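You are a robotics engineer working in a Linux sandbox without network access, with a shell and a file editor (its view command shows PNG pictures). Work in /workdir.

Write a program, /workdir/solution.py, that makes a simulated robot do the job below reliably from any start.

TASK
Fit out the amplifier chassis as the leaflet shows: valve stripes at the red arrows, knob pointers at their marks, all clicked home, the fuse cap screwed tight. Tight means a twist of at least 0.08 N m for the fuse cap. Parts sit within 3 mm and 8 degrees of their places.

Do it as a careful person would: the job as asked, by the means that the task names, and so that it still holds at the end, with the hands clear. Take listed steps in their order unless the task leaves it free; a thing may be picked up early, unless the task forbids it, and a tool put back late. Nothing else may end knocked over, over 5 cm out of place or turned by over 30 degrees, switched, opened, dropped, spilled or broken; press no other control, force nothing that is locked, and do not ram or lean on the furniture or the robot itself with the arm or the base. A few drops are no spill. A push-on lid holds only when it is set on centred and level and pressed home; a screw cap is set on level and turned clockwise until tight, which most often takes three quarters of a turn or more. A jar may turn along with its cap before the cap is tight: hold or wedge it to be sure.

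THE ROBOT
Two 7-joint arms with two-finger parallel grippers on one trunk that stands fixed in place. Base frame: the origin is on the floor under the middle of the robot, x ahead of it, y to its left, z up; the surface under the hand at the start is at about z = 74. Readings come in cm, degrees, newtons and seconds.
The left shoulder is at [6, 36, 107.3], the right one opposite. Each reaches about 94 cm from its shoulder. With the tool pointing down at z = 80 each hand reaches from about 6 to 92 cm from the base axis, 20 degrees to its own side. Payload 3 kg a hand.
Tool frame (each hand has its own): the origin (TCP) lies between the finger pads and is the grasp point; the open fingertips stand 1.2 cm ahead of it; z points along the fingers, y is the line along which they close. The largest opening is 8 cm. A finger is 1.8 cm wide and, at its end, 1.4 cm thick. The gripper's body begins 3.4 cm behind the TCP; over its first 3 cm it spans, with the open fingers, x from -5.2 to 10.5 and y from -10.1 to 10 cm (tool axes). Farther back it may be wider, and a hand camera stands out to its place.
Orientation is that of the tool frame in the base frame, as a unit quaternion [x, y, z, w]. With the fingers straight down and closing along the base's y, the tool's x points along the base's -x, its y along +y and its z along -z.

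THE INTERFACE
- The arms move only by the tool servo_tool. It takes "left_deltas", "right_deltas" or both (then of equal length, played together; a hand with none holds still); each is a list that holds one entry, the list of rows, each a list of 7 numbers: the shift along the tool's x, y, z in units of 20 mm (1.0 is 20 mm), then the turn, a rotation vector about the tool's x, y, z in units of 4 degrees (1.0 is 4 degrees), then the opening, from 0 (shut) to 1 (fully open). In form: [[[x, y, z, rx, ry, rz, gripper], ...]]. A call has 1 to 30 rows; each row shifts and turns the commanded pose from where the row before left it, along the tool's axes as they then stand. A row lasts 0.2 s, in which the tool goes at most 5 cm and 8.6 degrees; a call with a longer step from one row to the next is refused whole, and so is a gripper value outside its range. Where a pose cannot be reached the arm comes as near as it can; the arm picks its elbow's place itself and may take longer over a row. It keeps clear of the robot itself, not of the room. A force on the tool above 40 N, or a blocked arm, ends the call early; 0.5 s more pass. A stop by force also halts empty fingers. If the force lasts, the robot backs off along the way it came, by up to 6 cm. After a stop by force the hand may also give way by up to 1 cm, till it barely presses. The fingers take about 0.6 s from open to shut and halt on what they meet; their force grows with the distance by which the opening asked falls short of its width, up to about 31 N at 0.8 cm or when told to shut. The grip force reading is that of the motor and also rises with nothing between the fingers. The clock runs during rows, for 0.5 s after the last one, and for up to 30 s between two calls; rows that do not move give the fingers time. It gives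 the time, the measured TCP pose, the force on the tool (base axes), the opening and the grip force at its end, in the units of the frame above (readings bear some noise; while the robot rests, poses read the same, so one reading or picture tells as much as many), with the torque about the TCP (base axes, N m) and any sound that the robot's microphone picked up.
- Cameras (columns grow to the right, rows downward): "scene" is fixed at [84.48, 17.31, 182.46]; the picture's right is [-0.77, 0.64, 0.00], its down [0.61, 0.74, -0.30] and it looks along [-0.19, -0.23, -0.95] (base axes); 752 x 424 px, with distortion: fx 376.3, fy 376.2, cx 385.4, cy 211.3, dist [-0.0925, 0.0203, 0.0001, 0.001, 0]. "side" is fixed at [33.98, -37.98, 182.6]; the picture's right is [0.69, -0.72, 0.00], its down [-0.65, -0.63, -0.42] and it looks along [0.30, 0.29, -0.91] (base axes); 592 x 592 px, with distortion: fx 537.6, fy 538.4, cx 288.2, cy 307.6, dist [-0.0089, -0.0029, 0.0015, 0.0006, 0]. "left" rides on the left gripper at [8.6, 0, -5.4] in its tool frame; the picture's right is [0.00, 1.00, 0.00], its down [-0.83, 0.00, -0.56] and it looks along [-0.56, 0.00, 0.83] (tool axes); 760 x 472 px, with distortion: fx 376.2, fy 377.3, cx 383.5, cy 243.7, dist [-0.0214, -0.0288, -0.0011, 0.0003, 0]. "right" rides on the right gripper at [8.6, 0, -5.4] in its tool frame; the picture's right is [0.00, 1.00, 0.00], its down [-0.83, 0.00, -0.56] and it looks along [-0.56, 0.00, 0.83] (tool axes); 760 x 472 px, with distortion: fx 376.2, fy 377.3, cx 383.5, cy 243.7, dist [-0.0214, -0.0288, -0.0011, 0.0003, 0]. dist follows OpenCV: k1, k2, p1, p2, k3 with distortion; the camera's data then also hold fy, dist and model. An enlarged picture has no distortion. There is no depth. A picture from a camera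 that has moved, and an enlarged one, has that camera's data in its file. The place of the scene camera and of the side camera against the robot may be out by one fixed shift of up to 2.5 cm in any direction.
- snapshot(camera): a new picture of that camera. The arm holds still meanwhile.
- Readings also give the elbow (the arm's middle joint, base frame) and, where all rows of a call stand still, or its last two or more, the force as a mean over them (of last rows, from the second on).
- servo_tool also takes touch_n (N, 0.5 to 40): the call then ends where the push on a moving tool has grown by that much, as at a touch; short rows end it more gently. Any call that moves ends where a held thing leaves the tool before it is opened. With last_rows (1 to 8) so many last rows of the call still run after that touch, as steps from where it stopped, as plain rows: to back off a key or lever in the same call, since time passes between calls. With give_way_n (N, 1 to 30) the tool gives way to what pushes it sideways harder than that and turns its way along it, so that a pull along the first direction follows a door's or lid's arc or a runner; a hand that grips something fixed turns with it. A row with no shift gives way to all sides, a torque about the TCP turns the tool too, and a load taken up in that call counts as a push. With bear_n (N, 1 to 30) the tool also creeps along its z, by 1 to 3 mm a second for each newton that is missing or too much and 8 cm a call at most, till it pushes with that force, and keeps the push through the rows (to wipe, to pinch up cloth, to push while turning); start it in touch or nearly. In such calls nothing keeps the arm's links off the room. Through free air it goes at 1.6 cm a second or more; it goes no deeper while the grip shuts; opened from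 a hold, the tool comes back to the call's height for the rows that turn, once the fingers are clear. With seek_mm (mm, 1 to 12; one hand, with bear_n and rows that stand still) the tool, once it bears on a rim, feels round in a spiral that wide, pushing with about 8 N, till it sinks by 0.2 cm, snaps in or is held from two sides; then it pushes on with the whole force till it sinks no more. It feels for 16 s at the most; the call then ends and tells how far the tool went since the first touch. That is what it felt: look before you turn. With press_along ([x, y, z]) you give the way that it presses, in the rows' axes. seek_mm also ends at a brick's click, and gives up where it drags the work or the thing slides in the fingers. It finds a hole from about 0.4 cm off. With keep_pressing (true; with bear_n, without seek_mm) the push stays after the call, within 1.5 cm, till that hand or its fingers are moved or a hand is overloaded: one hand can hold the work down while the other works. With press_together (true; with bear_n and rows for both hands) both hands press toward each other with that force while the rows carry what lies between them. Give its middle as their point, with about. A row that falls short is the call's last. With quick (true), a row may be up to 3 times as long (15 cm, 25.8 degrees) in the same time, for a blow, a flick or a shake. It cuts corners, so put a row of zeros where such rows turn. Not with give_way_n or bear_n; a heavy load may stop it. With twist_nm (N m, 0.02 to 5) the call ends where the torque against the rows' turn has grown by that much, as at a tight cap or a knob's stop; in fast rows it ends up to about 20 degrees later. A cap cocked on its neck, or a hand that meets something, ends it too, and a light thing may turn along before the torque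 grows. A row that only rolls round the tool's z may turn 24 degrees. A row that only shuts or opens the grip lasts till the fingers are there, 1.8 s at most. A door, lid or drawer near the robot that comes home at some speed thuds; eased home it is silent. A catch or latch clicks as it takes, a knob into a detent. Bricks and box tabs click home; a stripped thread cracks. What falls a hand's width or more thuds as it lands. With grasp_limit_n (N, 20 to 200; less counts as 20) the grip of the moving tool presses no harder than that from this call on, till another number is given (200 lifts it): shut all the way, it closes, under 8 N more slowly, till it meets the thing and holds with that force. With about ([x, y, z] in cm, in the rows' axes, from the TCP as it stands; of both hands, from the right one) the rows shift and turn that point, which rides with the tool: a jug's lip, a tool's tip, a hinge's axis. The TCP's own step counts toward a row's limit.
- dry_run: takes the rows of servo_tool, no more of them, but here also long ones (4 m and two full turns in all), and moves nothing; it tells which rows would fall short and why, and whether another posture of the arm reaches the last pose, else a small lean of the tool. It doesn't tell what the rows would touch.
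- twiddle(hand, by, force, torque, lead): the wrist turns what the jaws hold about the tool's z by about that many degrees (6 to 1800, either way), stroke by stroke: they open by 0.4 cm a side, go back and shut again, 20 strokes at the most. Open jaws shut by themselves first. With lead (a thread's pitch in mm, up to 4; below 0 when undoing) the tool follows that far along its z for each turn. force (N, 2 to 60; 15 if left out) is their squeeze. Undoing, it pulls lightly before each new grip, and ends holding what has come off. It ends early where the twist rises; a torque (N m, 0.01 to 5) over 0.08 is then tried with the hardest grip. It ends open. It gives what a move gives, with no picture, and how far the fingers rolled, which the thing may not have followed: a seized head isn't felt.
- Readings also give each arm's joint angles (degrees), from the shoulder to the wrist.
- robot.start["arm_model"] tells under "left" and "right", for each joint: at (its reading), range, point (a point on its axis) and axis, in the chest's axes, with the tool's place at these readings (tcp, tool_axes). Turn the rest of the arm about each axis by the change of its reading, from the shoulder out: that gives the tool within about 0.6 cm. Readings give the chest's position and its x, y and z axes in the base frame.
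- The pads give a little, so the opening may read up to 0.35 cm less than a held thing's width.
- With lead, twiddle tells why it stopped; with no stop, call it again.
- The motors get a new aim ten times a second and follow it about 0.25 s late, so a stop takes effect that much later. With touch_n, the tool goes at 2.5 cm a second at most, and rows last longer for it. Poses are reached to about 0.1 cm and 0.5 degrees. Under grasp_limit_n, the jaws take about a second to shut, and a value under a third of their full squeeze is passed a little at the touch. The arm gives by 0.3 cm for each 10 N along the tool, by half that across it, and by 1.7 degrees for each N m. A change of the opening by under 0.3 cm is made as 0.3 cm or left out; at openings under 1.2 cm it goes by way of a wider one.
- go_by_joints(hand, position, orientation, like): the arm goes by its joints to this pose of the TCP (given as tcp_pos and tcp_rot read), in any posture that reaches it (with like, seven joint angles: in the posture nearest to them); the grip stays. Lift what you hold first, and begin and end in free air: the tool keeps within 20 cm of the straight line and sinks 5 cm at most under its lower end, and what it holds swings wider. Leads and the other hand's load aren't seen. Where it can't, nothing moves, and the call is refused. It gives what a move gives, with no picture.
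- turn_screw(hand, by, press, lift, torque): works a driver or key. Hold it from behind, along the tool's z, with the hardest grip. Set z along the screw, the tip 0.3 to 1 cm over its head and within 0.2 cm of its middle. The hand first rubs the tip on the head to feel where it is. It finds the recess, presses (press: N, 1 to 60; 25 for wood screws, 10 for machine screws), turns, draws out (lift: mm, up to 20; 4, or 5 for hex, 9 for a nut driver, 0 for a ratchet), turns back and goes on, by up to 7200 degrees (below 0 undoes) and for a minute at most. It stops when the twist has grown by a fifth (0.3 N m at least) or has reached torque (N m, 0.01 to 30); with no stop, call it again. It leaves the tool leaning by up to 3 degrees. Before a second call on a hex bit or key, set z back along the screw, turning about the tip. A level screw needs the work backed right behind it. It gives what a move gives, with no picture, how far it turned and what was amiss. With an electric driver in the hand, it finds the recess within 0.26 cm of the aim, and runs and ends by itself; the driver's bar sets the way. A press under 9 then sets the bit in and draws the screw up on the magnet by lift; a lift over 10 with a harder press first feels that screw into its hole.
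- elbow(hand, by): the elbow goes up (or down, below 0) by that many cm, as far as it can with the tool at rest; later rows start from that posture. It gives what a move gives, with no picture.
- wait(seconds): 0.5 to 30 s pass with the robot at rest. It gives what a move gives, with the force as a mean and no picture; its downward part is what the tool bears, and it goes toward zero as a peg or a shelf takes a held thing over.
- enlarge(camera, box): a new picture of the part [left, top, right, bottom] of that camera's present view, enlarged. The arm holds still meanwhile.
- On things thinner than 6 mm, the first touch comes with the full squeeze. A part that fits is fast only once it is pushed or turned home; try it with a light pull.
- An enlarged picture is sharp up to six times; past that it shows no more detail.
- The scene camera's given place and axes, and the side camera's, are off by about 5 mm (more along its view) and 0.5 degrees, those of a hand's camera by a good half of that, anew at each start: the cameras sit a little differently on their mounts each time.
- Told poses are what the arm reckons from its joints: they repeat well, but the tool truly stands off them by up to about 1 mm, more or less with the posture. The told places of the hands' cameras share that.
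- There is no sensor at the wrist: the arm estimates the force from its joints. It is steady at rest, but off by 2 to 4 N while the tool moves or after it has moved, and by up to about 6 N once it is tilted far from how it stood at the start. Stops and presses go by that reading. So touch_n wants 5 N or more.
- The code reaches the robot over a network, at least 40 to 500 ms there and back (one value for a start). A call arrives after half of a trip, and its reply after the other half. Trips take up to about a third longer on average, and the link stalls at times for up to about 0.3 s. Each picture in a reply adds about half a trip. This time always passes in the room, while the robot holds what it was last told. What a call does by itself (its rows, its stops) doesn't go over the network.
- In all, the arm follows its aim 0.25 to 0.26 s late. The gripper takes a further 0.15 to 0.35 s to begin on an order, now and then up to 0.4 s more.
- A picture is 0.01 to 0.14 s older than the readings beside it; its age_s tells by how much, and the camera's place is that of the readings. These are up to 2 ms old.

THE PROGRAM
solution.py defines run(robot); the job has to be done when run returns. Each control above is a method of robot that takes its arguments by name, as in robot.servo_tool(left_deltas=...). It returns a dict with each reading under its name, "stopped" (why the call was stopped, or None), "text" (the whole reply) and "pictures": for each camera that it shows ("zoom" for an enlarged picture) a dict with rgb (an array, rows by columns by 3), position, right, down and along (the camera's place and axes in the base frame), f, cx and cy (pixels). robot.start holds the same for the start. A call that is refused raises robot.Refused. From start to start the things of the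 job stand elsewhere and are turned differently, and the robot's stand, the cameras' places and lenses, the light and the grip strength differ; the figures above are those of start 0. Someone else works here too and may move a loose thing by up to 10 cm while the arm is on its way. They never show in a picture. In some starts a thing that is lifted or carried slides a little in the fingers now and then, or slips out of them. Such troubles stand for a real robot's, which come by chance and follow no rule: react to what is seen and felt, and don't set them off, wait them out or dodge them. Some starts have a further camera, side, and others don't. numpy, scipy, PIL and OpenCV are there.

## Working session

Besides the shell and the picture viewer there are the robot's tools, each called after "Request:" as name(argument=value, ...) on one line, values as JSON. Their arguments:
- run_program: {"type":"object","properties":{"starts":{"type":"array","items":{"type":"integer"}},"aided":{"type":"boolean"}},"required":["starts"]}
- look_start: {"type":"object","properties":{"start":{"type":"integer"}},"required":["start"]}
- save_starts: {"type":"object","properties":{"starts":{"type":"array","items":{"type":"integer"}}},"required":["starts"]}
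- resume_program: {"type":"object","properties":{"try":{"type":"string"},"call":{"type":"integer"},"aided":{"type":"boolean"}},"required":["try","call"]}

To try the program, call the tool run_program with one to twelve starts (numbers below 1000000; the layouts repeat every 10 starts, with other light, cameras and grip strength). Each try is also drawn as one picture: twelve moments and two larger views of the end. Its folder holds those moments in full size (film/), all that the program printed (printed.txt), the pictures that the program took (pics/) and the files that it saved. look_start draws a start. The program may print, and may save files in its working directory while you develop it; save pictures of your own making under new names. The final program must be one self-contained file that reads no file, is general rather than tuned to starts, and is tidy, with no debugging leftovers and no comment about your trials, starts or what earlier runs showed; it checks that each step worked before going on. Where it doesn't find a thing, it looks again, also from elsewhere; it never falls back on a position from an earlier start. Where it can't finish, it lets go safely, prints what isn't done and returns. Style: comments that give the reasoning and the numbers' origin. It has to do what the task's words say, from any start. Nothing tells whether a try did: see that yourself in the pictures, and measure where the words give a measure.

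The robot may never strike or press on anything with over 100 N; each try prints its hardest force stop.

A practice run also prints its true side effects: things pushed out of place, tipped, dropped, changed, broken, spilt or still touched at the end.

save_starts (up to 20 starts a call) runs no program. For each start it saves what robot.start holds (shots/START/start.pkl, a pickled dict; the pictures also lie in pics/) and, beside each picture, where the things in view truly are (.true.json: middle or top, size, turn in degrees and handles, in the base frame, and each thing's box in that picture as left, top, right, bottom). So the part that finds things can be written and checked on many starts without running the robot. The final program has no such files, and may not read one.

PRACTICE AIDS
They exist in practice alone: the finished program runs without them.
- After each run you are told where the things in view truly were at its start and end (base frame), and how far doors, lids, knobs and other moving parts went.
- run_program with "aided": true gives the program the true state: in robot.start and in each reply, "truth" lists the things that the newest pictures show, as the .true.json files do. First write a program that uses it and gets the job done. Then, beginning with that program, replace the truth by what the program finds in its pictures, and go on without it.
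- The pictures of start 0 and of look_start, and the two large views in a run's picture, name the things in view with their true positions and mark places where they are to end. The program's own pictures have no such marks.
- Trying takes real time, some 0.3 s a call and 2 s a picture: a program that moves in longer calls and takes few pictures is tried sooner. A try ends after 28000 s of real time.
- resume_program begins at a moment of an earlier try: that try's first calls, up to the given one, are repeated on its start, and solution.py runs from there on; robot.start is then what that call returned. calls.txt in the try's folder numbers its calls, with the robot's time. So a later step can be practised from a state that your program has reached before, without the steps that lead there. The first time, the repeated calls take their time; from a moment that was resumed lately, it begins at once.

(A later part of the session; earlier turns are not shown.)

Request:
run_program(starts=[11,13,14,15,19], aided=true)

```text
start 11: the program ran to its end; ended at 2017 s after 820 calls; force stops 0; side effects: none; picture: runs/030_start11/film.png
truly, at the start (base frame, cm): amplifier chassis middle [66.5, -11.0, 80.1], turned -90.0 degrees; glass fuse middle [66.0, -50.0, 76.4], turned -90.0 degrees; small valve middle [66.0, 26.0, 78.1], turned -90.0 degrees; screening can middle [80.2, -33.0, 76.2], turned 49.0 degrees; small valve middle [66.0, 19.0, 78.1], turned -90.0 degrees; screening can middle [74.3, -39.2, 76.2], turned -29.0 degrees; small valve middle [62.8, 8.8, 76.8], turned 30.0 degrees; screening can middle [76.5, -48.0, 78.0], turned -90.0 degrees; output valve middle [75.0, 19.0, 79.7], turned -65.0 degrees; output valve middle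 [66.7, 13.8, 77.5], turned 85.0 degrees; rectifier valve middle [75.0, 26.0, 78.9], turned -55.0 degrees; filter capacitor middle [52.2, -33.2, 76.5], turned 101.0 degrees; filter capacitor middle [65.3, -37.2, 76.6], turned 27.0 degrees; red pointer knob middle [47.0, -40.4, 74.9], turned 179.0 degrees; blue pointer knob middle [51.6, 12.9, 75.7], turned 89.0 degrees; green pointer knob middle [50.7, 28.6, 75.7], turned -121.0 degrees
truly, at the end (base frame, cm): amplifier chassis middle [66.5, -11.0, 80.1], turned -90.0 degrees; glass fuse middle [58.9, -24.5, 81.0], turned -91.0 degrees; small valve middle [64.7, -4.5, 82.4], turned 11.0 degrees; screening can middle [64.7, -10.5, 82.7], turned -100.0 degrees; small valve middle [64.7, 1.5, 82.4], turned 0.0 degrees; screening can middle [64.7, -4.5, 82.7], turned 179.0 degrees; small valve middle [64.6, -10.5, 82.5], turned 79.0 degrees; screening can middle [64.7, 1.5, 82.7], turned -141.0 degrees; output valve middle [72.0, 1.5, 84.3], turned -91.0 degrees; output valve middle [72.1, -5.0, 84.2], turned -90.0 degrees; rectifier valve middle [72.0, -11.4, 83.5], turned -90.0 degrees; filter capacitor middle [64.6, -23.4, 82.3], turned -39.0 degrees; filter capacitor middle [64.6, -16.8, 82.3], turned 169.0 degrees; red pointer knob middle [59.2, 2.0, 80.6], turned -90.0 degrees; blue pointer knob middle [59.2, -3.3, 80.6], turned -90.0 degrees; green pointer knob middle [59.2, -8.6, 80.6], turned -90.0 degrees
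uth screening can [64.7, 1.5, 82.7] tilt 0 yaw -141.0
  study #760-764 blue knob views 2 score 0.97/0.66 [59.26 -3.45 80.76] tilt 0.0/-81 spin 0.2 marked True moved [ 0.02 -0.   -0.  ] off seat [ 0.02 -0.03 -0.  ] | truth blue pointer knob [59.2, -3.3, 80.6] tilt 0 yaw -90.0
  study #764-768 screening can views 2 score 0.94/0.83 [64.76 -4.64 82.86] tilt 0.0/-157 spin 159.7 marked False moved [0.04 0.03 0.  ] off seat [ 0.03 -0.03 -0.  ] | truth screening can [64.7, -4.5, 82.7] tilt 0 yaw 179.0
  study #768-772 output valve views 2 score 0.89 [72.11 -5.13 84.46] tilt 0.0/-139 spin 179.5 marked True moved [-0.04 -0.   -0.  ] off seat [-0.03 -0.03 -0.01] | truth output valve [72.1, -5.0, 84.2] tilt 0 yaw -90.0
  study #772-776 green knob views 2 score 0.98/0.68 [59.2  -8.73 80.76] tilt 0.0/-139 spin -0.1 marked True moved [ 0.02 -0.04 -0.  ] off seat [-0.04 -0.01 -0.  ] | truth green pointer knob [59.2, -8.6, 80.6] tilt 0 yaw -90.0
  study #776-780 screening can views 2 score 0.94/0.76 [ 64.7  -10.63  82.86] tilt 0.0/-126 spin 159.6 marked False moved [-0.03 -0.04 -0.  ] off seat [-0.04 -0.02 -0.  ] | truth screening can [64.7, -10.5, 82.7] tilt 0 yaw -100.0
  study #780-791 rectifier valve views 5 score 0.69 [ 72.05 -11.57  83.66] tilt 0.0/114 spin -178.8 marked True moved [-0.   -0.02 -0.01] off seat [-0.09  0.03 -0.01] | truth rectifier valve [72.0, -11.4, 83.5] tilt 2 yaw -90.0
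  study #791-795 yellow knob views 2 score 0.99/0.67 [ 59.16 -14.01  80.76] tilt 0.0/148 spin 0.6 marked True moved [-0.06  0.02 -0.  ] off seat [-0.09  0.01 -0.  ] 
  study #795-801 filter capacitor views 3 score 0.71/0.55 [ 64.61 -16.96  82.46] tilt 0.0/-139 spin 59.4 marked False moved [-0.04 -0.02  0.  ] off seat [-0.14 -0.05  0.01] | truth filter capacitor [64.6, -16.8, 82.3] tilt 1 yaw 169.0
  study #801-805 white knob views 2 score 0.96/0.69 [ 59.22 -19.34  80.75] tilt 0.0/-63 spin 0.1 marked True moved [0.01 0.02 0.  ] off seat [-0.03 -0.02 -0.  ] 
  study #805-809 filter capacitor views 2 score 0.84/0.65 [ 64.63 -23.54  82.46] tilt 0.0/-68 spin 139.9 marked False moved [-0.05  0.01 -0.  ] off seat [-0.13 -0.03  0.  ] | truth filter capacitor [64.6, -23.4, 82.3] tilt 0 yaw -39.0
=== 12 fuse cap #809 t=1986 real=1218
  study #809-820 fuse cap views 5 score 0.85/0.84 [44.83  0.09 75.24] tilt 180.0/-99 spin 130.3 marked False moved [ 0.22 -0.14  0.  ]  
Trouble: the fuse cap can't be taken.
SEAT FAILED 12
ABORTED
RESULT ++++++++++++-+++++ troubles 3 t=2017 real=1237 calls=820

start 13: the program ran to its end; ended at 2875 s after 1098 calls; force stops 0; side effects: none; picture: runs/030_start13/film.png
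truly, at the start (base frame, cm): amplifier chassis middle [76.5, -1.0, 80.1], turned -90.0 degrees; glass fuse middle [76.0, -40.0, 76.4], turned -90.0 degrees; small valve middle [76.0, 36.0, 78.1], turned -90.0 degrees; screening can middle [80.9, -26.2, 76.2], turned -21.0 degrees; small valve middle [76.0, 29.0, 78.1], turned -90.0 degrees; screening can middle [86.5, -31.0, 78.0], turned -90.0 degrees; small valve middle [80.2, 24.5, 75.8], turned 89.0 degrees; screening can middle [86.5, -38.0, 78.0], turned -90.0 degrees; output valve middle [85.0, 29.0, 79.7], turned -65.0 degrees; output valve middle [89.8, 23.1, 76.3], turned -87.0 degrees; rectifier valve middle [85.0, 36.0, 78.9], turned -55.0 degrees; filter capacitor middle [73.3, -23.5, 76.5], turned 49.0 degrees; filter capacitor middle [67.4, -24.1, 76.5], turned -5.0 degrees; red pointer knob middle [68.9, -36.7, 75.7], turned 161.0 degrees; blue pointer knob middle [67.0, 22.0, 75.7], turned -115.0 degrees; green pointer knob middle [65.3, 39.3, 75.7], turned -107.0 degrees
truly, at the end (base frame, cm): amplifier chassis middle [76.5, -1.0, 80.1], turned -90.0 degrees; glass fuse middle [68.9, -14.5, 81.0], turned -90.0 degrees; small valve middle [74.7, 5.5, 82.4], turned -90.0 degrees; screening can middle [74.7, -0.5, 82.7], turned -156.0 degrees; small valve middle [74.7, 11.5, 82.5], turned 169.0 degrees; screening can middle [74.7, 5.5, 82.7], turned -60.0 degrees; small valve middle [74.7, -0.5, 82.5], turned 174.0 degrees; screening can middle [74.7, 11.5, 82.7], turned -90.0 degrees; output valve middle [82.1, 11.5, 84.3], turned -90.0 degrees; output valve middle [82.0, 5.0, 84.3], turned -92.0 degrees; rectifier valve middle [82.1, -1.5, 83.5], turned -90.0 degrees; filter capacitor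 middle [74.6, -6.9, 82.3], turned -137.0 degrees; filter capacitor middle [74.6, -13.4, 82.3], turned 31.0 degrees; red pointer knob middle [69.2, 12.0, 80.6], turned -89.0 degrees; blue pointer knob middle [69.2, 6.7, 80.6], turned -88.0 degrees; green pointer knob middle [69.2, 1.4, 80.6], turned -90.0 degrees
4  0.01 -0.  ] | truth output valve [82.1, 11.5, 84.3] tilt 1 yaw -90.0
  study #1049-1053 screening can views 2 score 0.90/0.74 [74.81 11.51 82.82] tilt 0.0/43 spin 0.3 marked False moved [0.01 0.03 0.  ] off seat [ 0.02  0.01 -0.  ] | truth screening can [74.7, 11.5, 82.7] tilt 0 yaw -90.0
  study #1053-1057 blue knob views 2 score 0.95/0.65 [69.27  6.75 80.72] tilt 0.0/-154 spin 2.2 marked True moved [-0.    0.06  0.  ] off seat [-0.02  0.06 -0.  ] | truth blue pointer knob [69.2, 6.7, 80.6] tilt 0 yaw -88.0
  study #1057-1061 screening can views 2 score 0.95/0.81 [74.8   5.54 82.83] tilt 0.0/74 spin 30.1 marked False moved [-0.    0.05 -0.  ] off seat [ 0.    0.04 -0.  ] | truth screening can [74.7, 5.5, 82.7] tilt 0 yaw -60.0
  study #1061-1065 output valve views 2 score 0.80 [82.09  5.04 84.43] tilt 0.0/178 spin 178.0 marked True moved [0.01 0.03 0.  ] off seat [-0.11  0.03 -0.  ] | truth output valve [82.0, 5.0, 84.3] tilt 1 yaw -92.0
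  study #1065-1069 green knob views 2 score 0.95/0.66 [69.28  1.43 80.73] tilt 0.0/-167 spin -0.2 marked True moved [-0.    0.03 -0.  ] off seat [-0.02  0.04 -0.  ] | truth green pointer knob [69.2, 1.4, 80.6] tilt 0 yaw -90.0
  study #1069-1073 screening can views 2 score 0.92/0.77 [74.77 -0.46 82.83] tilt 0.0/111 spin -130.1 marked False moved [-0.03  0.04  0.  ] off seat [-0.03  0.04 -0.  ] | truth screening can [74.7, -0.5, 82.7] tilt 0 yaw -156.0
  study #1073-1077 rectifier valve views 2 score 0.81 [82.11 -1.48 83.64] tilt 0.0/178 spin 179.7 marked True moved [-0.03  0.03  0.  ] off seat [-0.09  0.01 -0.01] | truth rectifier valve [82.1, -1.5, 83.5] tilt 0 yaw -90.0
  study #1077-1081 yellow knob views 2 score 0.98/0.66 [69.28 -3.87 80.74] tilt 0.0/-163 spin 0.5 marked True moved [-0.    0.04 -0.  ] off seat [-0.02  0.03 -0.  ] 
  study #1081-1086 filter capacitor views 2 score 0.80/0.59 [74.73 -6.83 82.45] tilt 0.0/99 spin -150.0 marked False moved [-0.03  0.02 -0.  ] off seat [-0.08 -0.03  0.  ] | truth filter capacitor [74.6, -6.9, 82.3] tilt 1 yaw -137.0
  study #1086-1090 white knob views 2 score 0.82/0.66 [69.23 -9.1  80.74] tilt 0.0/153 spin 0.8 marked True moved [-0.    0.05  0.  ] off seat [-0.08  0.11 -0.  ] 
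  study #1090-1097 filter capacitor views 2 score 0.90/0.60 [ 74.7  -13.4   82.45] tilt 0.0/-35 spin 0.3 marked False moved [-0.    0.04 -0.  ] off seat [-0.11  0.    0.  ] | truth filter capacitor [74.6, -13.4, 82.3] tilt 0 yaw 31.0
RESULT ++++++++++++++++++ troubles 6 t=2875 real=2012 calls=1098

start 14: the program ran to its end; ended at 3692 s after 1544 calls; force stops 0; side effects: va knob white is still touched; picture: runs/030_start14/film.png
truly, at the start (base frame, cm): amplifier chassis middle [76.5, -11.0, 80.1], turned -90.0 degrees; glass fuse middle [76.0, -50.0, 76.4], turned -90.0 degrees; small valve middle [76.0, 26.0, 78.1], turned -90.0 degrees; screening can middle [87.6, -36.7, 76.2], turned -55.0 degrees; small valve middle [76.0, 19.0, 78.1], turned -90.0 degrees; screening can middle [82.8, -37.3, 76.2], turned -9.0 degrees; small valve middle [76.0, 12.0, 78.1], turned -90.0 degrees; screening can middle [86.5, -48.0, 78.0], turned -90.0 degrees; output valve middle [85.0, 19.0, 79.7], turned -65.0 degrees; output valve middle [85.0, 12.0, 79.7], turned -110.0 degrees; rectifier valve middle [85.0, 26.0, 78.9], turned -55.0 degrees; filter capacitor middle [73.7, -35.6, 76.6], turned 57.0 degrees; filter capacitor middle [76.5, -42.0, 77.7], turned -90.0 degrees; red pointer knob middle [61.1, -44.8, 75.7], turned 143.0 degrees; blue pointer knob middle [53.0, 13.7, 74.9], turned 166.0 degrees; green pointer knob middle [59.5, 26.2, 75.3], turned 151.0 degrees
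truly, at the end (base frame, cm): amplifier chassis middle [76.0, -10.9, 80.1], turned -92.0 degrees; glass fuse middle [68.0, -24.2, 81.0], turned 13.0 degrees; small valve middle [74.1, -10.4, 82.5], turned -11.0 degrees; screening can middle [74.2, -10.4, 82.7], turned -156.0 degrees; small valve middle [74.3, -4.4, 82.5], turned 38.0 degrees; screening can middle [74.4, -4.4, 82.7], turned 173.0 degrees; small valve middle [74.5, 1.6, 82.5], turned -72.0 degrees; screening can middle [74.5, 1.6, 82.7], turned -107.0 degrees; output valve middle [81.8, 1.4, 84.3], turned -91.0 degrees; output valve middle [81.6, -5.1, 84.3], turned -92.0 degrees; rectifier valve middle [81.5, -11.6, 83.5], turned -92.0 degrees; filter capacitor middle [73.8, -23.3, 82.3], turned -136.0 degrees; filter capacitor middle [73.9, -16.6, 82.3], turned -102.0 degrees; red pointer knob middle [69.0, 2.3, 80.6], turned -91.0 degrees; blue pointer knob middle [68.9, -3.0, 80.6], turned -89.0 degrees; green pointer knob middle [68.7, -8.3, 80.6], turned -91.0 degrees
9, 3.0] o=2.12 g=41.2 stopped in row 17 (right hand): the force on the tool changed by as much as was asked; the commanded pose now lies on the row's line, as far along as the tool got
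  press #1522 ok False above 0.74 off [ 0.01 -0.02]
    #1525 t=3651 r {'touch_n': 7.0} p=[67.87, -24.0, 85.22] F=[0.5, 2.5, 5.2] o=2.12 g=41.6 stopped in row 16 (right hand): the force on the tool changed by as much as was asked; the commanded pose now lies on the row's line, as far along as the tool got
  press #1525 ok False above 0.76 off [0.   0.04]
    #1528 t=3658 r {'touch_n': 7.0} p=[68.49, -24.04, 85.21] F=[3.2, 2.9, 4.3] o=2.12 g=41.1 stopped in row 18 (right hand): the force on the tool changed by as much as was asked; the commanded pose now lies on the row's line, as far along as the tool got
  press #1528 ok False above 0.75 off [0.06 0.04]
    #1531 t=3664 r {'touch_n': 7.0} p=[68.11, -23.66, 85.2] F=[1.3, 2.0, 2.3] o=2.12 g=40.7 stopped in row 18 (right hand): the force on the tool changed by as much as was asked; the commanded pose now lies on the row's line, as far along as the tool got
  press #1531 ok False above 0.74 off [ 0.08 -0.  ]
    #1534 t=3670 r {'touch_n': 7.0} p=[68.12, -24.25, 85.2] F=[1.3, -0.4, 4.1] o=2.12 g=40.7 stopped in row 16 (right hand): the force on the tool changed by as much as was asked; the commanded pose now lies on the row's line, as far along as the tool got
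  press #1534 ok False above 0.74 off [ 0.08 -0.  ]
    #1537 t=3677 r {'touch_n': 7.0} p=[68.48, -23.85, 85.2] F=[2.4, 1.0, 3.1] o=2.12 g=41.1 stopped in row 19 (right hand): the force on the tool changed by as much as was asked; the commanded pose now lies on the row's line, as far along as the tool got
  press #1537 ok False above 0.74 off [ 0.04 -0.05]
    #1540 t=3684 r {'touch_n': 7.0} p=[67.83, -23.86, 85.2] F=[2.7, 1.0, 3.8] o=2.12 g=41.0 stopped in row 18 (right hand): the force on the tool changed by as much as was asked; the commanded pose now lies on the row's line, as far along as the tool got
  press #1540 ok False above 0.74 off [-0.  0.]
    #1543 t=3691 r {'touch_n': 7.0} p=[68.39, -24.17, 85.21] F=[1.1, 0.5, 3.6] o=2.12 g=41.3 stopped in row 18 (right hand): the force on the tool changed by as much as was asked; the commanded pose now lies on the row's line, as far along as the tool got
  press #1543 ok False above 0.75 off [0.06 0.06]
Trouble: the fuse cap didn't go into its seat.
ABORTED
RESULT ++++++++++++-+++++ troubles 15 t=3692 real=2348 calls=1544

start 15: the program ran to its end; ended at 2176 s after 838 calls; force stops 0; side effects: none; picture: runs/030_start15/film.png
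truly, at the start (base frame, cm): amplifier chassis middle [71.5, 9.0, 80.1], turned -90.0 degrees; glass fuse middle [71.0, -30.0, 76.4], turned -90.0 degrees; small valve middle [71.0, 46.0, 78.1], turned -90.0 degrees; screening can middle [81.5, -14.0, 78.0], turned -90.0 degrees; small valve middle [71.0, 39.0, 78.1], turned -90.0 degrees; screening can middle [81.5, -21.0, 78.0], turned -90.0 degrees; small valve middle [70.5, 27.1, 75.8], turned -158.0 degrees; screening can middle [81.5, -28.0, 78.0], turned -90.0 degrees; output valve middle [80.0, 39.0, 79.7], turned -65.0 degrees; output valve middle [85.0, 33.0, 76.3], turned -91.0 degrees; rectifier valve middle [80.0, 46.0, 78.9], turned -55.0 degrees; filter capacitor middle [69.5, -42.7, 75.8], turned 86.0 degrees; filter capacitor middle [70.3, -15.0, 76.5], turned 4.0 degrees; red pointer knob middle [63.0, -24.4, 75.7], turned -154.0 degrees; blue pointer knob middle [59.5, 31.9, 75.7], turned 30.0 degrees; green pointer knob middle [56.9, 51.4, 75.7], turned 76.0 degrees
truly, at the end (base frame, cm): amplifier chassis middle [71.5, 9.0, 80.1], turned -90.0 degrees; glass fuse middle [63.9, -4.5, 81.0], turned 180.0 degrees; small valve middle [69.6, 21.4, 82.4], turned 1.0 degrees; screening can middle [69.7, 9.5, 82.7], turned -127.0 degrees; small valve middle [69.6, 15.4, 82.5], turned -150.0 degrees; screening can middle [69.7, 15.5, 82.7], turned -90.0 degrees; small valve middle [69.7, 9.5, 82.4], turned -38.0 degrees; screening can middle [69.6, 21.5, 82.7], turned -22.0 degrees; output valve middle [77.0, 21.4, 84.3], turned -90.0 degrees; output valve middle [76.9, 14.9, 84.3], turned -89.0 degrees; rectifier valve middle [77.0, 8.5, 83.5], turned -90.0 degrees; filter capacitor middle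 [69.6, -3.5, 82.3], turned -18.0 degrees; filter capacitor middle [69.6, 3.2, 82.3], turned 164.0 degrees; red pointer knob middle [64.1, 22.0, 80.6], turned -90.0 degrees; blue pointer knob middle [64.1, 16.7, 80.6], turned -89.0 degrees; green pointer knob middle [64.2, 11.4, 80.6], turned -91.0 degrees
ruth output valve [76.9, 14.9, 84.3] tilt 2 yaw -89.0
  study #773-777 green knob views 2 score 0.96/0.67 [64.06 11.29 80.62] tilt 0.0/144 spin -0.4 marked True moved [-0.06  0.    0.  ] off seat [-0.09 -0.02 -0.  ] | truth green pointer knob [64.2, 11.4, 80.6] tilt 0 yaw -91.0
  study #777-781 screening can views 2 score 0.94/0.78 [69.61  9.41 82.72] tilt 0.0/125 spin -20.1 marked False moved [-0.06  0.02 -0.  ] off seat [-0.04  0.   -0.  ] | truth screening can [69.7, 9.5, 82.7] tilt 0 yaw -127.0
  study #781-787 rectifier valve views 3 score 0.65 [76.88  8.24 83.45] tilt 3.4/68 spin 170.4 marked True moved [-0.1  -0.21 -0.07] off seat [-0.16 -0.17 -0.07] | truth rectifier valve [77.0, 8.5, 83.5] tilt 0 yaw -90.0
  locate #787 from [71.44  8.91 79.32] tilt 0.0/93 spin -0.0
  outline #789 score 0.67 [71.58  8.85 79.05] tilt 0.0/32 spin 0.2
  chassis #807 n 89 (array([-0.01, -0.02,  0.  ]), 0.85)
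  chassis #807 n 142 (array([-0.03,  0.02,  0.  ]), 0.88)
  chassis #807 n 111 (array([-0.02, -0.  , -0.  ]), 0.87)
  chassis #807 n 114 (array([-0.02, -0.04,  0.02]), 0.85)
  chassis #807 n 120 (array([ 0.07, -0.05,  0.01]), 0.83)
  chassis #807 n 126 (array([-0.  , -0.08,  0.01]), 0.86)
  chassis #807 n 105 (array([-0.  , -0.  , -0.01]), 0.86)
  chassis #807 n 67 (array([ 0.03,  0.01, -0.01]), 0.86)
  located #807 [71.42  8.9  79.34] tilt 0.0/37 spin 0.0 | truth amplifier chassis [71.5, 9.0, 80.1] tilt 0 yaw -90.0
  study #807-816 rectifier valve views 3 score 0.64 [76.96  8.41 83.53] tilt 0.0/-180 spin 180.0 marked True moved [ 0.   -0.04 -0.  ] off seat [-0.06  0.   -0.01] | truth rectifier valve [77.0, 8.5, 83.5] tilt 0 yaw -90.0
  study #816-820 yellow knob views 2 score 0.99/0.68 [64.09  5.99 80.64] tilt 0.0/71 spin 0.7 marked True moved [-0.02  0.04  0.  ] off seat [-0.02 -0.   -0.  ] 
  study #820-826 filter capacitor views 3 score 0.70/0.58 [69.53  3.08 82.34] tilt 0.0/2 spin 50.0 marked False moved [-0.03 -0.02  0.01] off seat [-0.09 -0.02  0.  ] | truth filter capacitor [69.6, 3.2, 82.3] tilt 0 yaw 164.0
  study #826-830 white knob views 2 score 0.97/0.68 [64.1   0.71 80.64] tilt 0.0/40 spin 1.2 marked True moved [ 0.02 -0.    0.  ] off seat [-0.02  0.01 -0.  ] 
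  study #830-835 filter capacitor views 2 score 0.81/0.62 [69.55 -3.53 82.35] tilt 0.0/-62 spin 169.9 marked False moved [ 0.03 -0.05  0.  ] off seat [-0.07 -0.03  0.  ] | truth filter capacitor [69.6, -3.5, 82.3] tilt 0 yaw -18.0
RESULT ++++++++++++++++++ troubles 2 t=2176 real=1361 calls=838

start 19: the program ran to its end; ended at 2533 s after 977 calls; force stops 3, the hardest at 40 N; side effects: none; picture: runs/030_start19/film.png
truly, at the start (base frame, cm): amplifier chassis middle [71.5, -11.0, 80.1], turned -90.0 degrees; glass fuse middle [71.0, -50.0, 76.4], turned -90.0 degrees; small valve middle [71.0, 26.0, 78.1], turned -90.0 degrees; screening can middle [81.5, -34.0, 78.0], turned -90.0 degrees; small valve middle [71.0, 19.0, 78.1], turned -90.0 degrees; screening can middle [76.7, -38.3, 76.2], turned 93.0 degrees; small valve middle [75.3, 12.1, 75.8], turned 99.0 degrees; screening can middle [81.5, -48.0, 78.0], turned -90.0 degrees; output valve middle [80.0, 19.0, 79.7], turned -65.0 degrees; output valve middle [80.0, 12.0, 79.7], turned -110.0 degrees; rectifier valve middle [80.0, 26.0, 78.9], turned -55.0 degrees; filter capacitor middle [44.6, -33.3, 75.8], turned -23.0 degrees; filter capacitor middle [71.0, -45.8, 76.5], turned 18.0 degrees; red pointer knob middle [61.2, -44.6, 75.7], turned -114.0 degrees; blue pointer knob middle [53.6, 12.2, 74.9], turned -83.0 degrees; green pointer knob middle [59.0, 27.1, 75.7], turned 36.0 degrees
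truly, at the end (base frame, cm): amplifier chassis middle [71.5, -11.0, 80.1], turned -90.0 degrees; glass fuse middle [63.9, -24.5, 81.0], turned -90.0 degrees; small valve middle [69.7, 1.5, 82.4], turned 30.0 degrees; screening can middle [69.7, -4.5, 82.7], turned 171.0 degrees; small valve middle [69.7, -4.5, 82.4], turned 60.0 degrees; screening can middle [69.7, -10.5, 82.7], turned -79.0 degrees; small valve middle [69.7, -10.5, 82.4], turned -153.0 degrees; screening can middle [69.7, 1.5, 82.7], turned -88.0 degrees; output valve middle [77.0, 1.5, 84.3], turned -91.0 degrees; output valve middle [77.0, -5.0, 84.3], turned -91.0 degrees; rectifier valve middle [77.0, -11.6, 83.5], turned -90.0 degrees; filter capacitor middle [69.6, -16.8, 82.3], turned 171.0 degrees; filter capacitor middle [69.6, -23.5, 82.3], turned 52.0 degrees; red pointer knob middle [64.2, 2.0, 80.6], turned -89.0 degrees; blue pointer knob middle [64.2, -3.3, 80.6], turned -89.0 degrees; green pointer knob middle [64.2, -8.6, 80.6], turned -90.0 degrees
0] o=4.28 g=0.0 stops so far: 3, the hardest at 40 N
  study #949-955 rectifier valve views 3 score 0.53 [ 77.2  -11.69  83.73] tilt 0.0/-87 spin -178.3 marked True moved [ 0.02  0.01 -0.  ] off seat [ 0.01 -0.06 -0.  ] | truth rectifier valve [77.0, -11.6, 83.5] tilt 1 yaw -90.0
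    #956 t=2478 r  p=[64.65, -16.06, 94.13] F=[-0.1, 0.4, 0.6] o=4.28 g=0.0 stops so far: 3, the hardest at 40 N
    #958 t=2484 r  p=[66.34, -13.55, 94.22] F=[0.0, 1.3, -0.8] o=4.28 g=0.1 stops so far: 3, the hardest at 40 N
  study #955-959 yellow knob views 2 score 0.96/0.58 [ 64.35 -13.96  80.84] tilt 0.0/9 spin 0.4 marked True moved [ 0.08  0.1  -0.  ] off seat [ 0.07  0.07 -0.  ] 
    #960 t=2491 r  p=[67.79, -19.89, 95.59] F=[-1.2, 0.9, 0.2] o=4.28 g=0.0 stops so far: 3, the hardest at 40 N
    #961 t=2492 r  p=[67.91, -20.09, 95.59] F=[-1.5, 0.9, -0.8] o=4.28 g=0.0 stops so far: 3, the hardest at 40 N
    #963 t=2498 r  p=[71.64, -17.42, 95.86] F=[-1.3, 1.0, -0.6] o=4.28 g=0.0 stops so far: 3, the hardest at 40 N
    #965 t=2503 r  p=[70.26, -18.84, 95.87] F=[0.6, 0.8, 0.8] o=4.28 g=0.1 stops so far: 3, the hardest at 40 N
  study #959-966 filter capacitor views 3 score 0.65/0.50 [ 69.81 -16.95  82.54] tilt 0.0/-84 spin -100.5 marked False moved [ 0.08 -0.05 -0.  ] off seat [ 0.03 -0.02 -0.  ] | truth filter capacitor [69.6, -16.8, 82.3] tilt 0 yaw 171.0
    #967 t=2506 r  p=[64.89, -21.3, 94.24] F=[-0.6, 1.7, 1.2] o=4.28 g=0.1 stops so far: 3, the hardest at 40 N
    #969 t=2512 r  p=[63.95, -19.32, 94.4] F=[0.0, 0.7, -0.8] o=4.28 g=0.1 stops so far: 3, the hardest at 40 N
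  study #966-970 white knob views 2 score 0.83/0.57 [ 64.33 -19.41  80.85] tilt 0.0/162 spin 0.2 marked True moved [-0.   -0.05 -0.  ] off seat [ 0.05 -0.08 -0.  ] 
    #971 t=2516 r  p=[68.22, -24.92, 95.9] F=[0.2, -0.4, 0.5] o=4.28 g=0.2 stops so far: 3, the hardest at 40 N
    #973 t=2522 r  p=[71.43, -24.51, 95.88] F=[-0.3, 0.9, -0.1] o=4.28 g=0.1 stops so far: 3, the hardest at 40 N
    #975 t=2527 r  p=[69.81, -27.19, 95.62] F=[-0.2, 0.6, 1.0] o=4.28 g=0.1 stops so far: 3, the hardest at 40 N
  study #970-976 filter capacitor views 3 score 0.78/0.61 [ 69.82 -23.51  82.55] tilt 0.0/157 spin -119.7 marked False moved [ 0.13 -0.01 -0.  ] off seat [ 0.04  0.02 -0.  ] | truth filter capacitor [69.6, -23.5, 82.3] tilt 1 yaw 52.0
    #977 t=2532 r  p=[38.03, -48.0, 107.25] F=[0.0, 2.6, -0.3] o=4.28 g=0.1 stops so far: 3, the hardest at 40 N
RESULT ++++++++++++++++++ troubles 9 t=2532 real=1562 calls=977
```

```bash
cd /workdir; for s in 11 13 14 15 19; do echo "== $s"; grep -E "^(RESULT|Trouble|Not done|SEAT FAILED|ABORTED|Traceback)" runs/030_start$s/printed.txt | cut -c1-200; done
```

```text
== 11
Trouble: the blue knob isn't where it was.
Trouble: the fuse cap can't be taken.
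SEAT FAILED 12
Trouble: the fuse cap can't be taken.
SEAT FAILED 12
ABORTED
RESULT ++++++++++++-+++++ troubles 3 t=2017 real=1237 calls=820
== 13
Trouble: the output valve can't be taken.
SEAT FAILED 1
Trouble: the filter capacitor isn't where it was.
Trouble: the output valve or something next to it is in the fingers' way.
Trouble: the output valve or something next to it is in the fingers' way.
Trouble: the output valve or something next to it is in the fingers' way.
Trouble: the output valve slipped out of the fingers.
RESULT ++++++++++++++++++ troubles 6 t=2875 real=2012 calls=1098
== 14
Trouble: the screening can slipped out of the fingers.
Trouble: the fuse didn't go into its seat.
Trouble: the fuse cap slipped out of the fingers.
Trouble: the fuse cap isn't where it was.
Trouble: the fuse cap isn't where it was.
Trouble: the fuse cap isn't where it was.
Trouble: no fuse cap is to be seen.
Trouble: the fuse cap has moved.
Trouble: the fuse cap has moved.
SEAT FAILED 12
Trouble: the green knob isn't where it was.
Trouble: no green knob is to be seen.
Trouble: the fuse cap isn't where it was.
Trouble: the fuse cap isn't where it was.
Trouble: the fuse cap or something next to it is in the fingers' way.
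Trouble: the fuse cap didn't go into its seat.
ABORTED
RESULT ++++++++++++-+++++ troubles 15 t=3692 real=2348 calls=1544
== 15
Trouble: the screening can slipped out of the fingers.
Trouble: the red knob isn't where it was.
RESULT ++++++++++++++++++ troubles 2 t=2176 real=1361 calls=838
== 19
Trouble: the small valve isn't between the fingers as it should be.
Trouble: the small valve slipped out of the fingers.
Trouble: the small valve isn't between the fingers as it should be.
Trouble: the small valve isn't between the fingers as it should be.
Trouble: the small valve isn't between the fingers as it should be.
Trouble: the small valve isn't between the fingers as it should be.
Trouble: the small valve isn't between the fingers as it should be.
Trouble: the small valve slipped out of the fingers.
Trouble: the small valve or something next to it is in the fingers' way.
RESULT ++++++++++++++++++ troubles 9 t=2532 real=1562 calls=977
```

```bash
cd /workdir && grep -n "=== " runs/030_start11/printed.txt | cut -c1-80; grep -n "fuse cap" runs/030_start11/printed.txt | cut -c1-220 | head -20
```

```text
35:=== 0 output valve #86 t=177 real=171
48:=== 1 output valve #110 t=263 real=223
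69:=== 2 rectifier valve #148 t=360 real=289
82:=== 3 small valve #171 t=418 real=328
95:=== 4 small valve #192 t=465 real=365
108:=== 5 small valve #213 t=509 real=406
139:=== 6 screening can #273 t=662 real=500
154:=== 7 screening can #301 t=736 real=554
176:=== 8 screening can #340 t=846 real=622
206:=== 9 filter capacitor #397 t=1000 real=702
227:=== 10 filter capacitor #440 t=1110 real=761
248:=== 11 fuse #477 t=1203 real=815
260:=== 12 fuse cap #496 t=1243 real=834
296:=== 13 red knob #584 t=1477 real=942
311:=== 14 blue knob #610 t=1545 real=981
326:=== 15 green knob #635 t=1598 real=1016
349:=== 16 yellow knob #680 t=1708 real=1076
370:=== 17 white knob #715 t=1779 real=1113
404:=== 12 fuse cap #809 t=1986 real=1218
31:      fuse cap [ 47.45 -54.76  75.32] tilt 89.6/-177 spin 12.8 
260:=== 12 fuse cap #496 t=1243 real=834
261:  study #496-502 fuse cap views 3 score 0.62/0.51 [ 47.41 -54.82  75.28] tilt 89.3/-175 spin 5.5 marked False moved [-0.04 -0.06 -0.04]  
271:  study #516-527 fuse cap views 5 score 0.68/0.65 [ 37.4  -60.5   75.32] tilt 88.3/-118 spin 63.7 marked False moved [-0.17 -0.1   0.06]  
281:  study #539-554 fuse cap views 5 score 0.87/0.84 [44.83  0.11 75.24] tilt 180.0/-105 spin 130.2 marked False moved [ 0.01 -0.02 -0.36]  
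290:      fuse cap [44.72  0.05 75.24] tilt 180.0/53 spin 130.2 
293:  study #577-584 fuse cap views 3 score 0.78/0.66 [44.61  0.23 75.24] tilt 180.0/-36 spin 130.3 marked False moved [-0.11  0.18 -0.  ]  
294:Trouble: the fuse cap can't be taken.
404:=== 12 fuse cap #809 t=1986 real=1218
405:  study #809-820 fuse cap views 5 score 0.85/0.84 [44.83  0.09 75.24] tilt 180.0/-99 spin 130.3 marked False moved [ 0.22 -0.14  0.  ]  
406:Trouble: the fuse cap can't be taken.
```

```bash
cd /workdir && sed -n 260,295p runs/030_start11/printed.txt | cut -c1-200; ls runs/030_start11 | head -80 | tr '\n' ' '; cat dev/show.py
```

```text
=== 12 fuse cap #496 t=1243 real=834
  study #496-502 fuse cap views 3 score 0.62/0.51 [ 47.41 -54.82  75.28] tilt 89.3/-175 spin 5.5 marked False moved [-0.04 -0.06 -0.04]  
  move #502 right cost 37.3 lean 31/30 w 2.3 op 4.3 from [ 48.1  -54.76  75.82] to [ 37.26 -61.    75.88]  
  unwind #502 right [80.6, 43.4, -98.8, 150.8, 63.5, 46.9, -37.3]
    #504 t=1268 r {'hand': 'right', 'position': [38.01, -48.01, 107.31], 'orientation': [0.0, 1.0, 0.0, 0.0], 'like': [3.6, -25.7, 4.5, 149.0, 2.4, 56.6, 6.5]} p=[37.98, -47.98, 107.26] F=[-2.6, 0.1, 
  hover #506 score 0.56 shift [ 0.   -0.05  0.  ]
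    #508 t=1277 r {'touch_n': 7.0} p=[48.07, -54.84, 75.84] F=[-4.0, 2.2, 2.0] o=4.32 g=0.0
  gripped #509 o=2.32 hold [0.29 0.   0.82]
    #510 t=1280 r {'touch_n': 20.0} p=[48.09, -54.81, 77.42] F=[-2.5, 2.0, -0.7] o=2.32 g=40.1
  held #513 score 0.74 shift [-0.02 -0.03 -0.02] spin -0.0 at [ 37.54 -60.43  77.15] 
    #514 t=1294 r {'touch_n': 5.0} p=[37.28, -60.96, 75.81] F=[-4.3, -0.3, 0.9] o=2.32 g=40.1 stopped in row 27 (right hand): the force on the tool changed by as much as was asked; the commanded pose 
  study #516-527 fuse cap views 5 score 0.68/0.65 [ 37.4  -60.5   75.32] tilt 88.3/-118 spin 63.7 marked False moved [-0.17 -0.1   0.06]  
  move #527 right cost 29.8 lean 36/52 w 2.3 op 4.3 from [ 36.84 -61.55  75.92] to [44.44  0.43 76.44]  
  hover #529 score 0.67 shift [-0.09 -0.14 -0.01]
    #531 t=1332 r {'touch_n': 7.0} p=[36.68, -61.65, 75.84] F=[-3.9, 0.1, 0.0] o=4.32 g=0.0
  gripped #532 o=2.29 hold [-0.64 -0.    1.14]
    #533 t=1335 r {'touch_n': 20.0} p=[36.68, -61.71, 77.38] F=[-3.7, 0.4, 0.0] o=2.29 g=40.3
  held #536 score 0.88 shift [-0.02 -0.02 -0.03] spin 0.0 at [44.85  0.07 77.1 ] 
    #537 t=1350 r {'touch_n': 5.0} p=[44.5, 0.48, 76.8] F=[-1.8, -3.0, -1.0] o=2.29 g=40.0 stopped in row 19 (right hand): the force on the tool changed by as much as was asked; the commanded pose now
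  unwind #546 right [124.9, 64.9, -82.3, 129.1, 71.3, 59.8, 16.8]
    #548 t=1380 r {'hand': 'right', 'position': [38.01, -48.01, 107.31], 'orientation': [0.0, 1.0, 0.0, 0.0], 'like': [3.6, -25.7, 4.5, 149.0, 2.4, 56.6, 6.5]} p=[37.99, -48.04, 107.36] F=[-3.9, 0.9, 
  study #539-554 fuse cap views 5 score 0.87/0.84 [44.83  0.11 75.24] tilt 180.0/-105 spin 130.2 marked False moved [ 0.01 -0.02 -0.36]  
  study #554-558 blue knob views 2 score 0.92/0.62 [51.71 12.78 75.86] tilt 0.0/177 spin 179.4 marked True moved [ 0.12 -0.01 -0.  ]  | truth blue pointer knob [51.6, 12.9, 75.7] tilt 0 yaw 89.0
  move #558 right cost 16.4 lean 15/15 w 2.3 op 4.3 from [51.71 12.78 76.46] to [ 44.8  -16.    75.66]  
  hover #560 score 0.16 shift [-0.09  0.01 -0.  ]
Trouble: the blue knob isn't where it was.
found 18 #577 t=1458 real=931 chassis [ 66.49 -11.09  79.46] tilt 0.0/-129 spin 0.1 holders 3
      yellow knob [ 61.29 -30.26  75.86] tilt 0.0/175 spin 0.0 
      red knob [ 46.98 -40.35  75.06] tilt 0.0/77 spin -0.0 | truth red pointer knob [47.0, -40.4, 74.9] tilt 0 yaw 179.0
      green knob [50.68 28.47 75.86] tilt 0.0/-133 spin 0.0 | truth green pointer knob [50.7, 28.6, 75.7] tilt 0 yaw -121.0
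      fuse cap [44.72  0.05 75.24] tilt 180.0/53 spin 130.2 
      white knob [54.83 16.79 75.86] tilt 0.0/137 spin 0.0 
      blue knob [57.26 12.76 75.86] tilt 0.0/142 spin -0.0 | truth blue pointer knob [57.3, 12.8, 75.7] tilt 0 yaw 83.0
  study #577-584 fuse cap views 3 score 0.78/0.66 [44.61  0.23 75.24] tilt 180.0/-36 spin 130.3 marked False moved [-0.11  0.18 -0.  ]  
Trouble: the fuse cap can't be taken.
SEAT FAILED 12
calls.txt film film.png k0101_held.pkl k0124_held.pkl k0139_held.pkl k0162_held.pkl k0183_held.pkl k0204_held.pkl k0228_held.pkl k0249_held.pkl k0264_held.pkl k0289_held.pkl k0315_held.pkl k0330_held.pkl k0355_held.pkl k0371_held.pkl k0387_held.pkl k0414_held.pkl k0431_held.pkl k0454_held.pkl k0469_held.pkl k0489_held.pkl k0513_held.pkl k0536_held.pkl k0601_held.pkl k0623_held.pkl k0653_held.pkl k0669_held.pkl k0694_held.pkl k0727_held.pkl o0095_hover.jpg o0101_held.jpg o0124_held.jpg o0139_held.jpg o0162_held.jpg o0183_held.jpg o0204_held.jpg o0228_held.jpg o0243_hover.jpg o0249_held.jpg o0264_held.jpg o0289_held.jpg o0315_held.jpg o0330_held.jpg o0355_held.jpg o0371_held.jpg o0387_held.jpg o0414_held.jpg o0431_held.jpg o0454_held.jpg o0469_held.jpg o0489_held.jpg o0506_hover.jpg o0513_held.jpg o0536_held.jpg o0560_hover.jpg o0601_held.jpg o0623_held.jpg o0653_held.jpg o0669_held.jpg o0694_held.jpg o0727_held.jpg pics printed.txt solution.py world_584.pkl world_820.pkl """show.py run cols scale n n n ... : montage of the zooms at these calls (or o-files by name)"""
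exec(open('/workdir/dev/runpics.py').read())
run,cols,sc=sys.argv[1],int(sys.argv[2]),float(sys.argv[3]); Z=zooms(run); ims=[];L=[]
for a in sys.argv[4:]:
    if '-' in a: fs=[(n,Z[n]) for n in Z if int(a.split('-')[0])<=n<=int(a.split('-')[1])]
    elif a[0]=='o': fs=[(a,f) for f in sorted(glob.glob(f'/workdir/runs/{run}/o{int(a[1:]):04d}_*.jpg'))]
    else: fs=[(a,Z[int(a)])]
    for n,f in fs: ims.append(cv2.resize(cv2.imread(f),None,fx=sc,fy=sc,interpolation=cv2.INTER_AREA)); L.append(str(n))
cv2.imwrite('/workdir/pics/a.png',mont(ims,cols,L))
```

```bash
cd /workdir && python3 dev/show.py 030_start11 4 0.5 496-554
```

```text
(no output)
```

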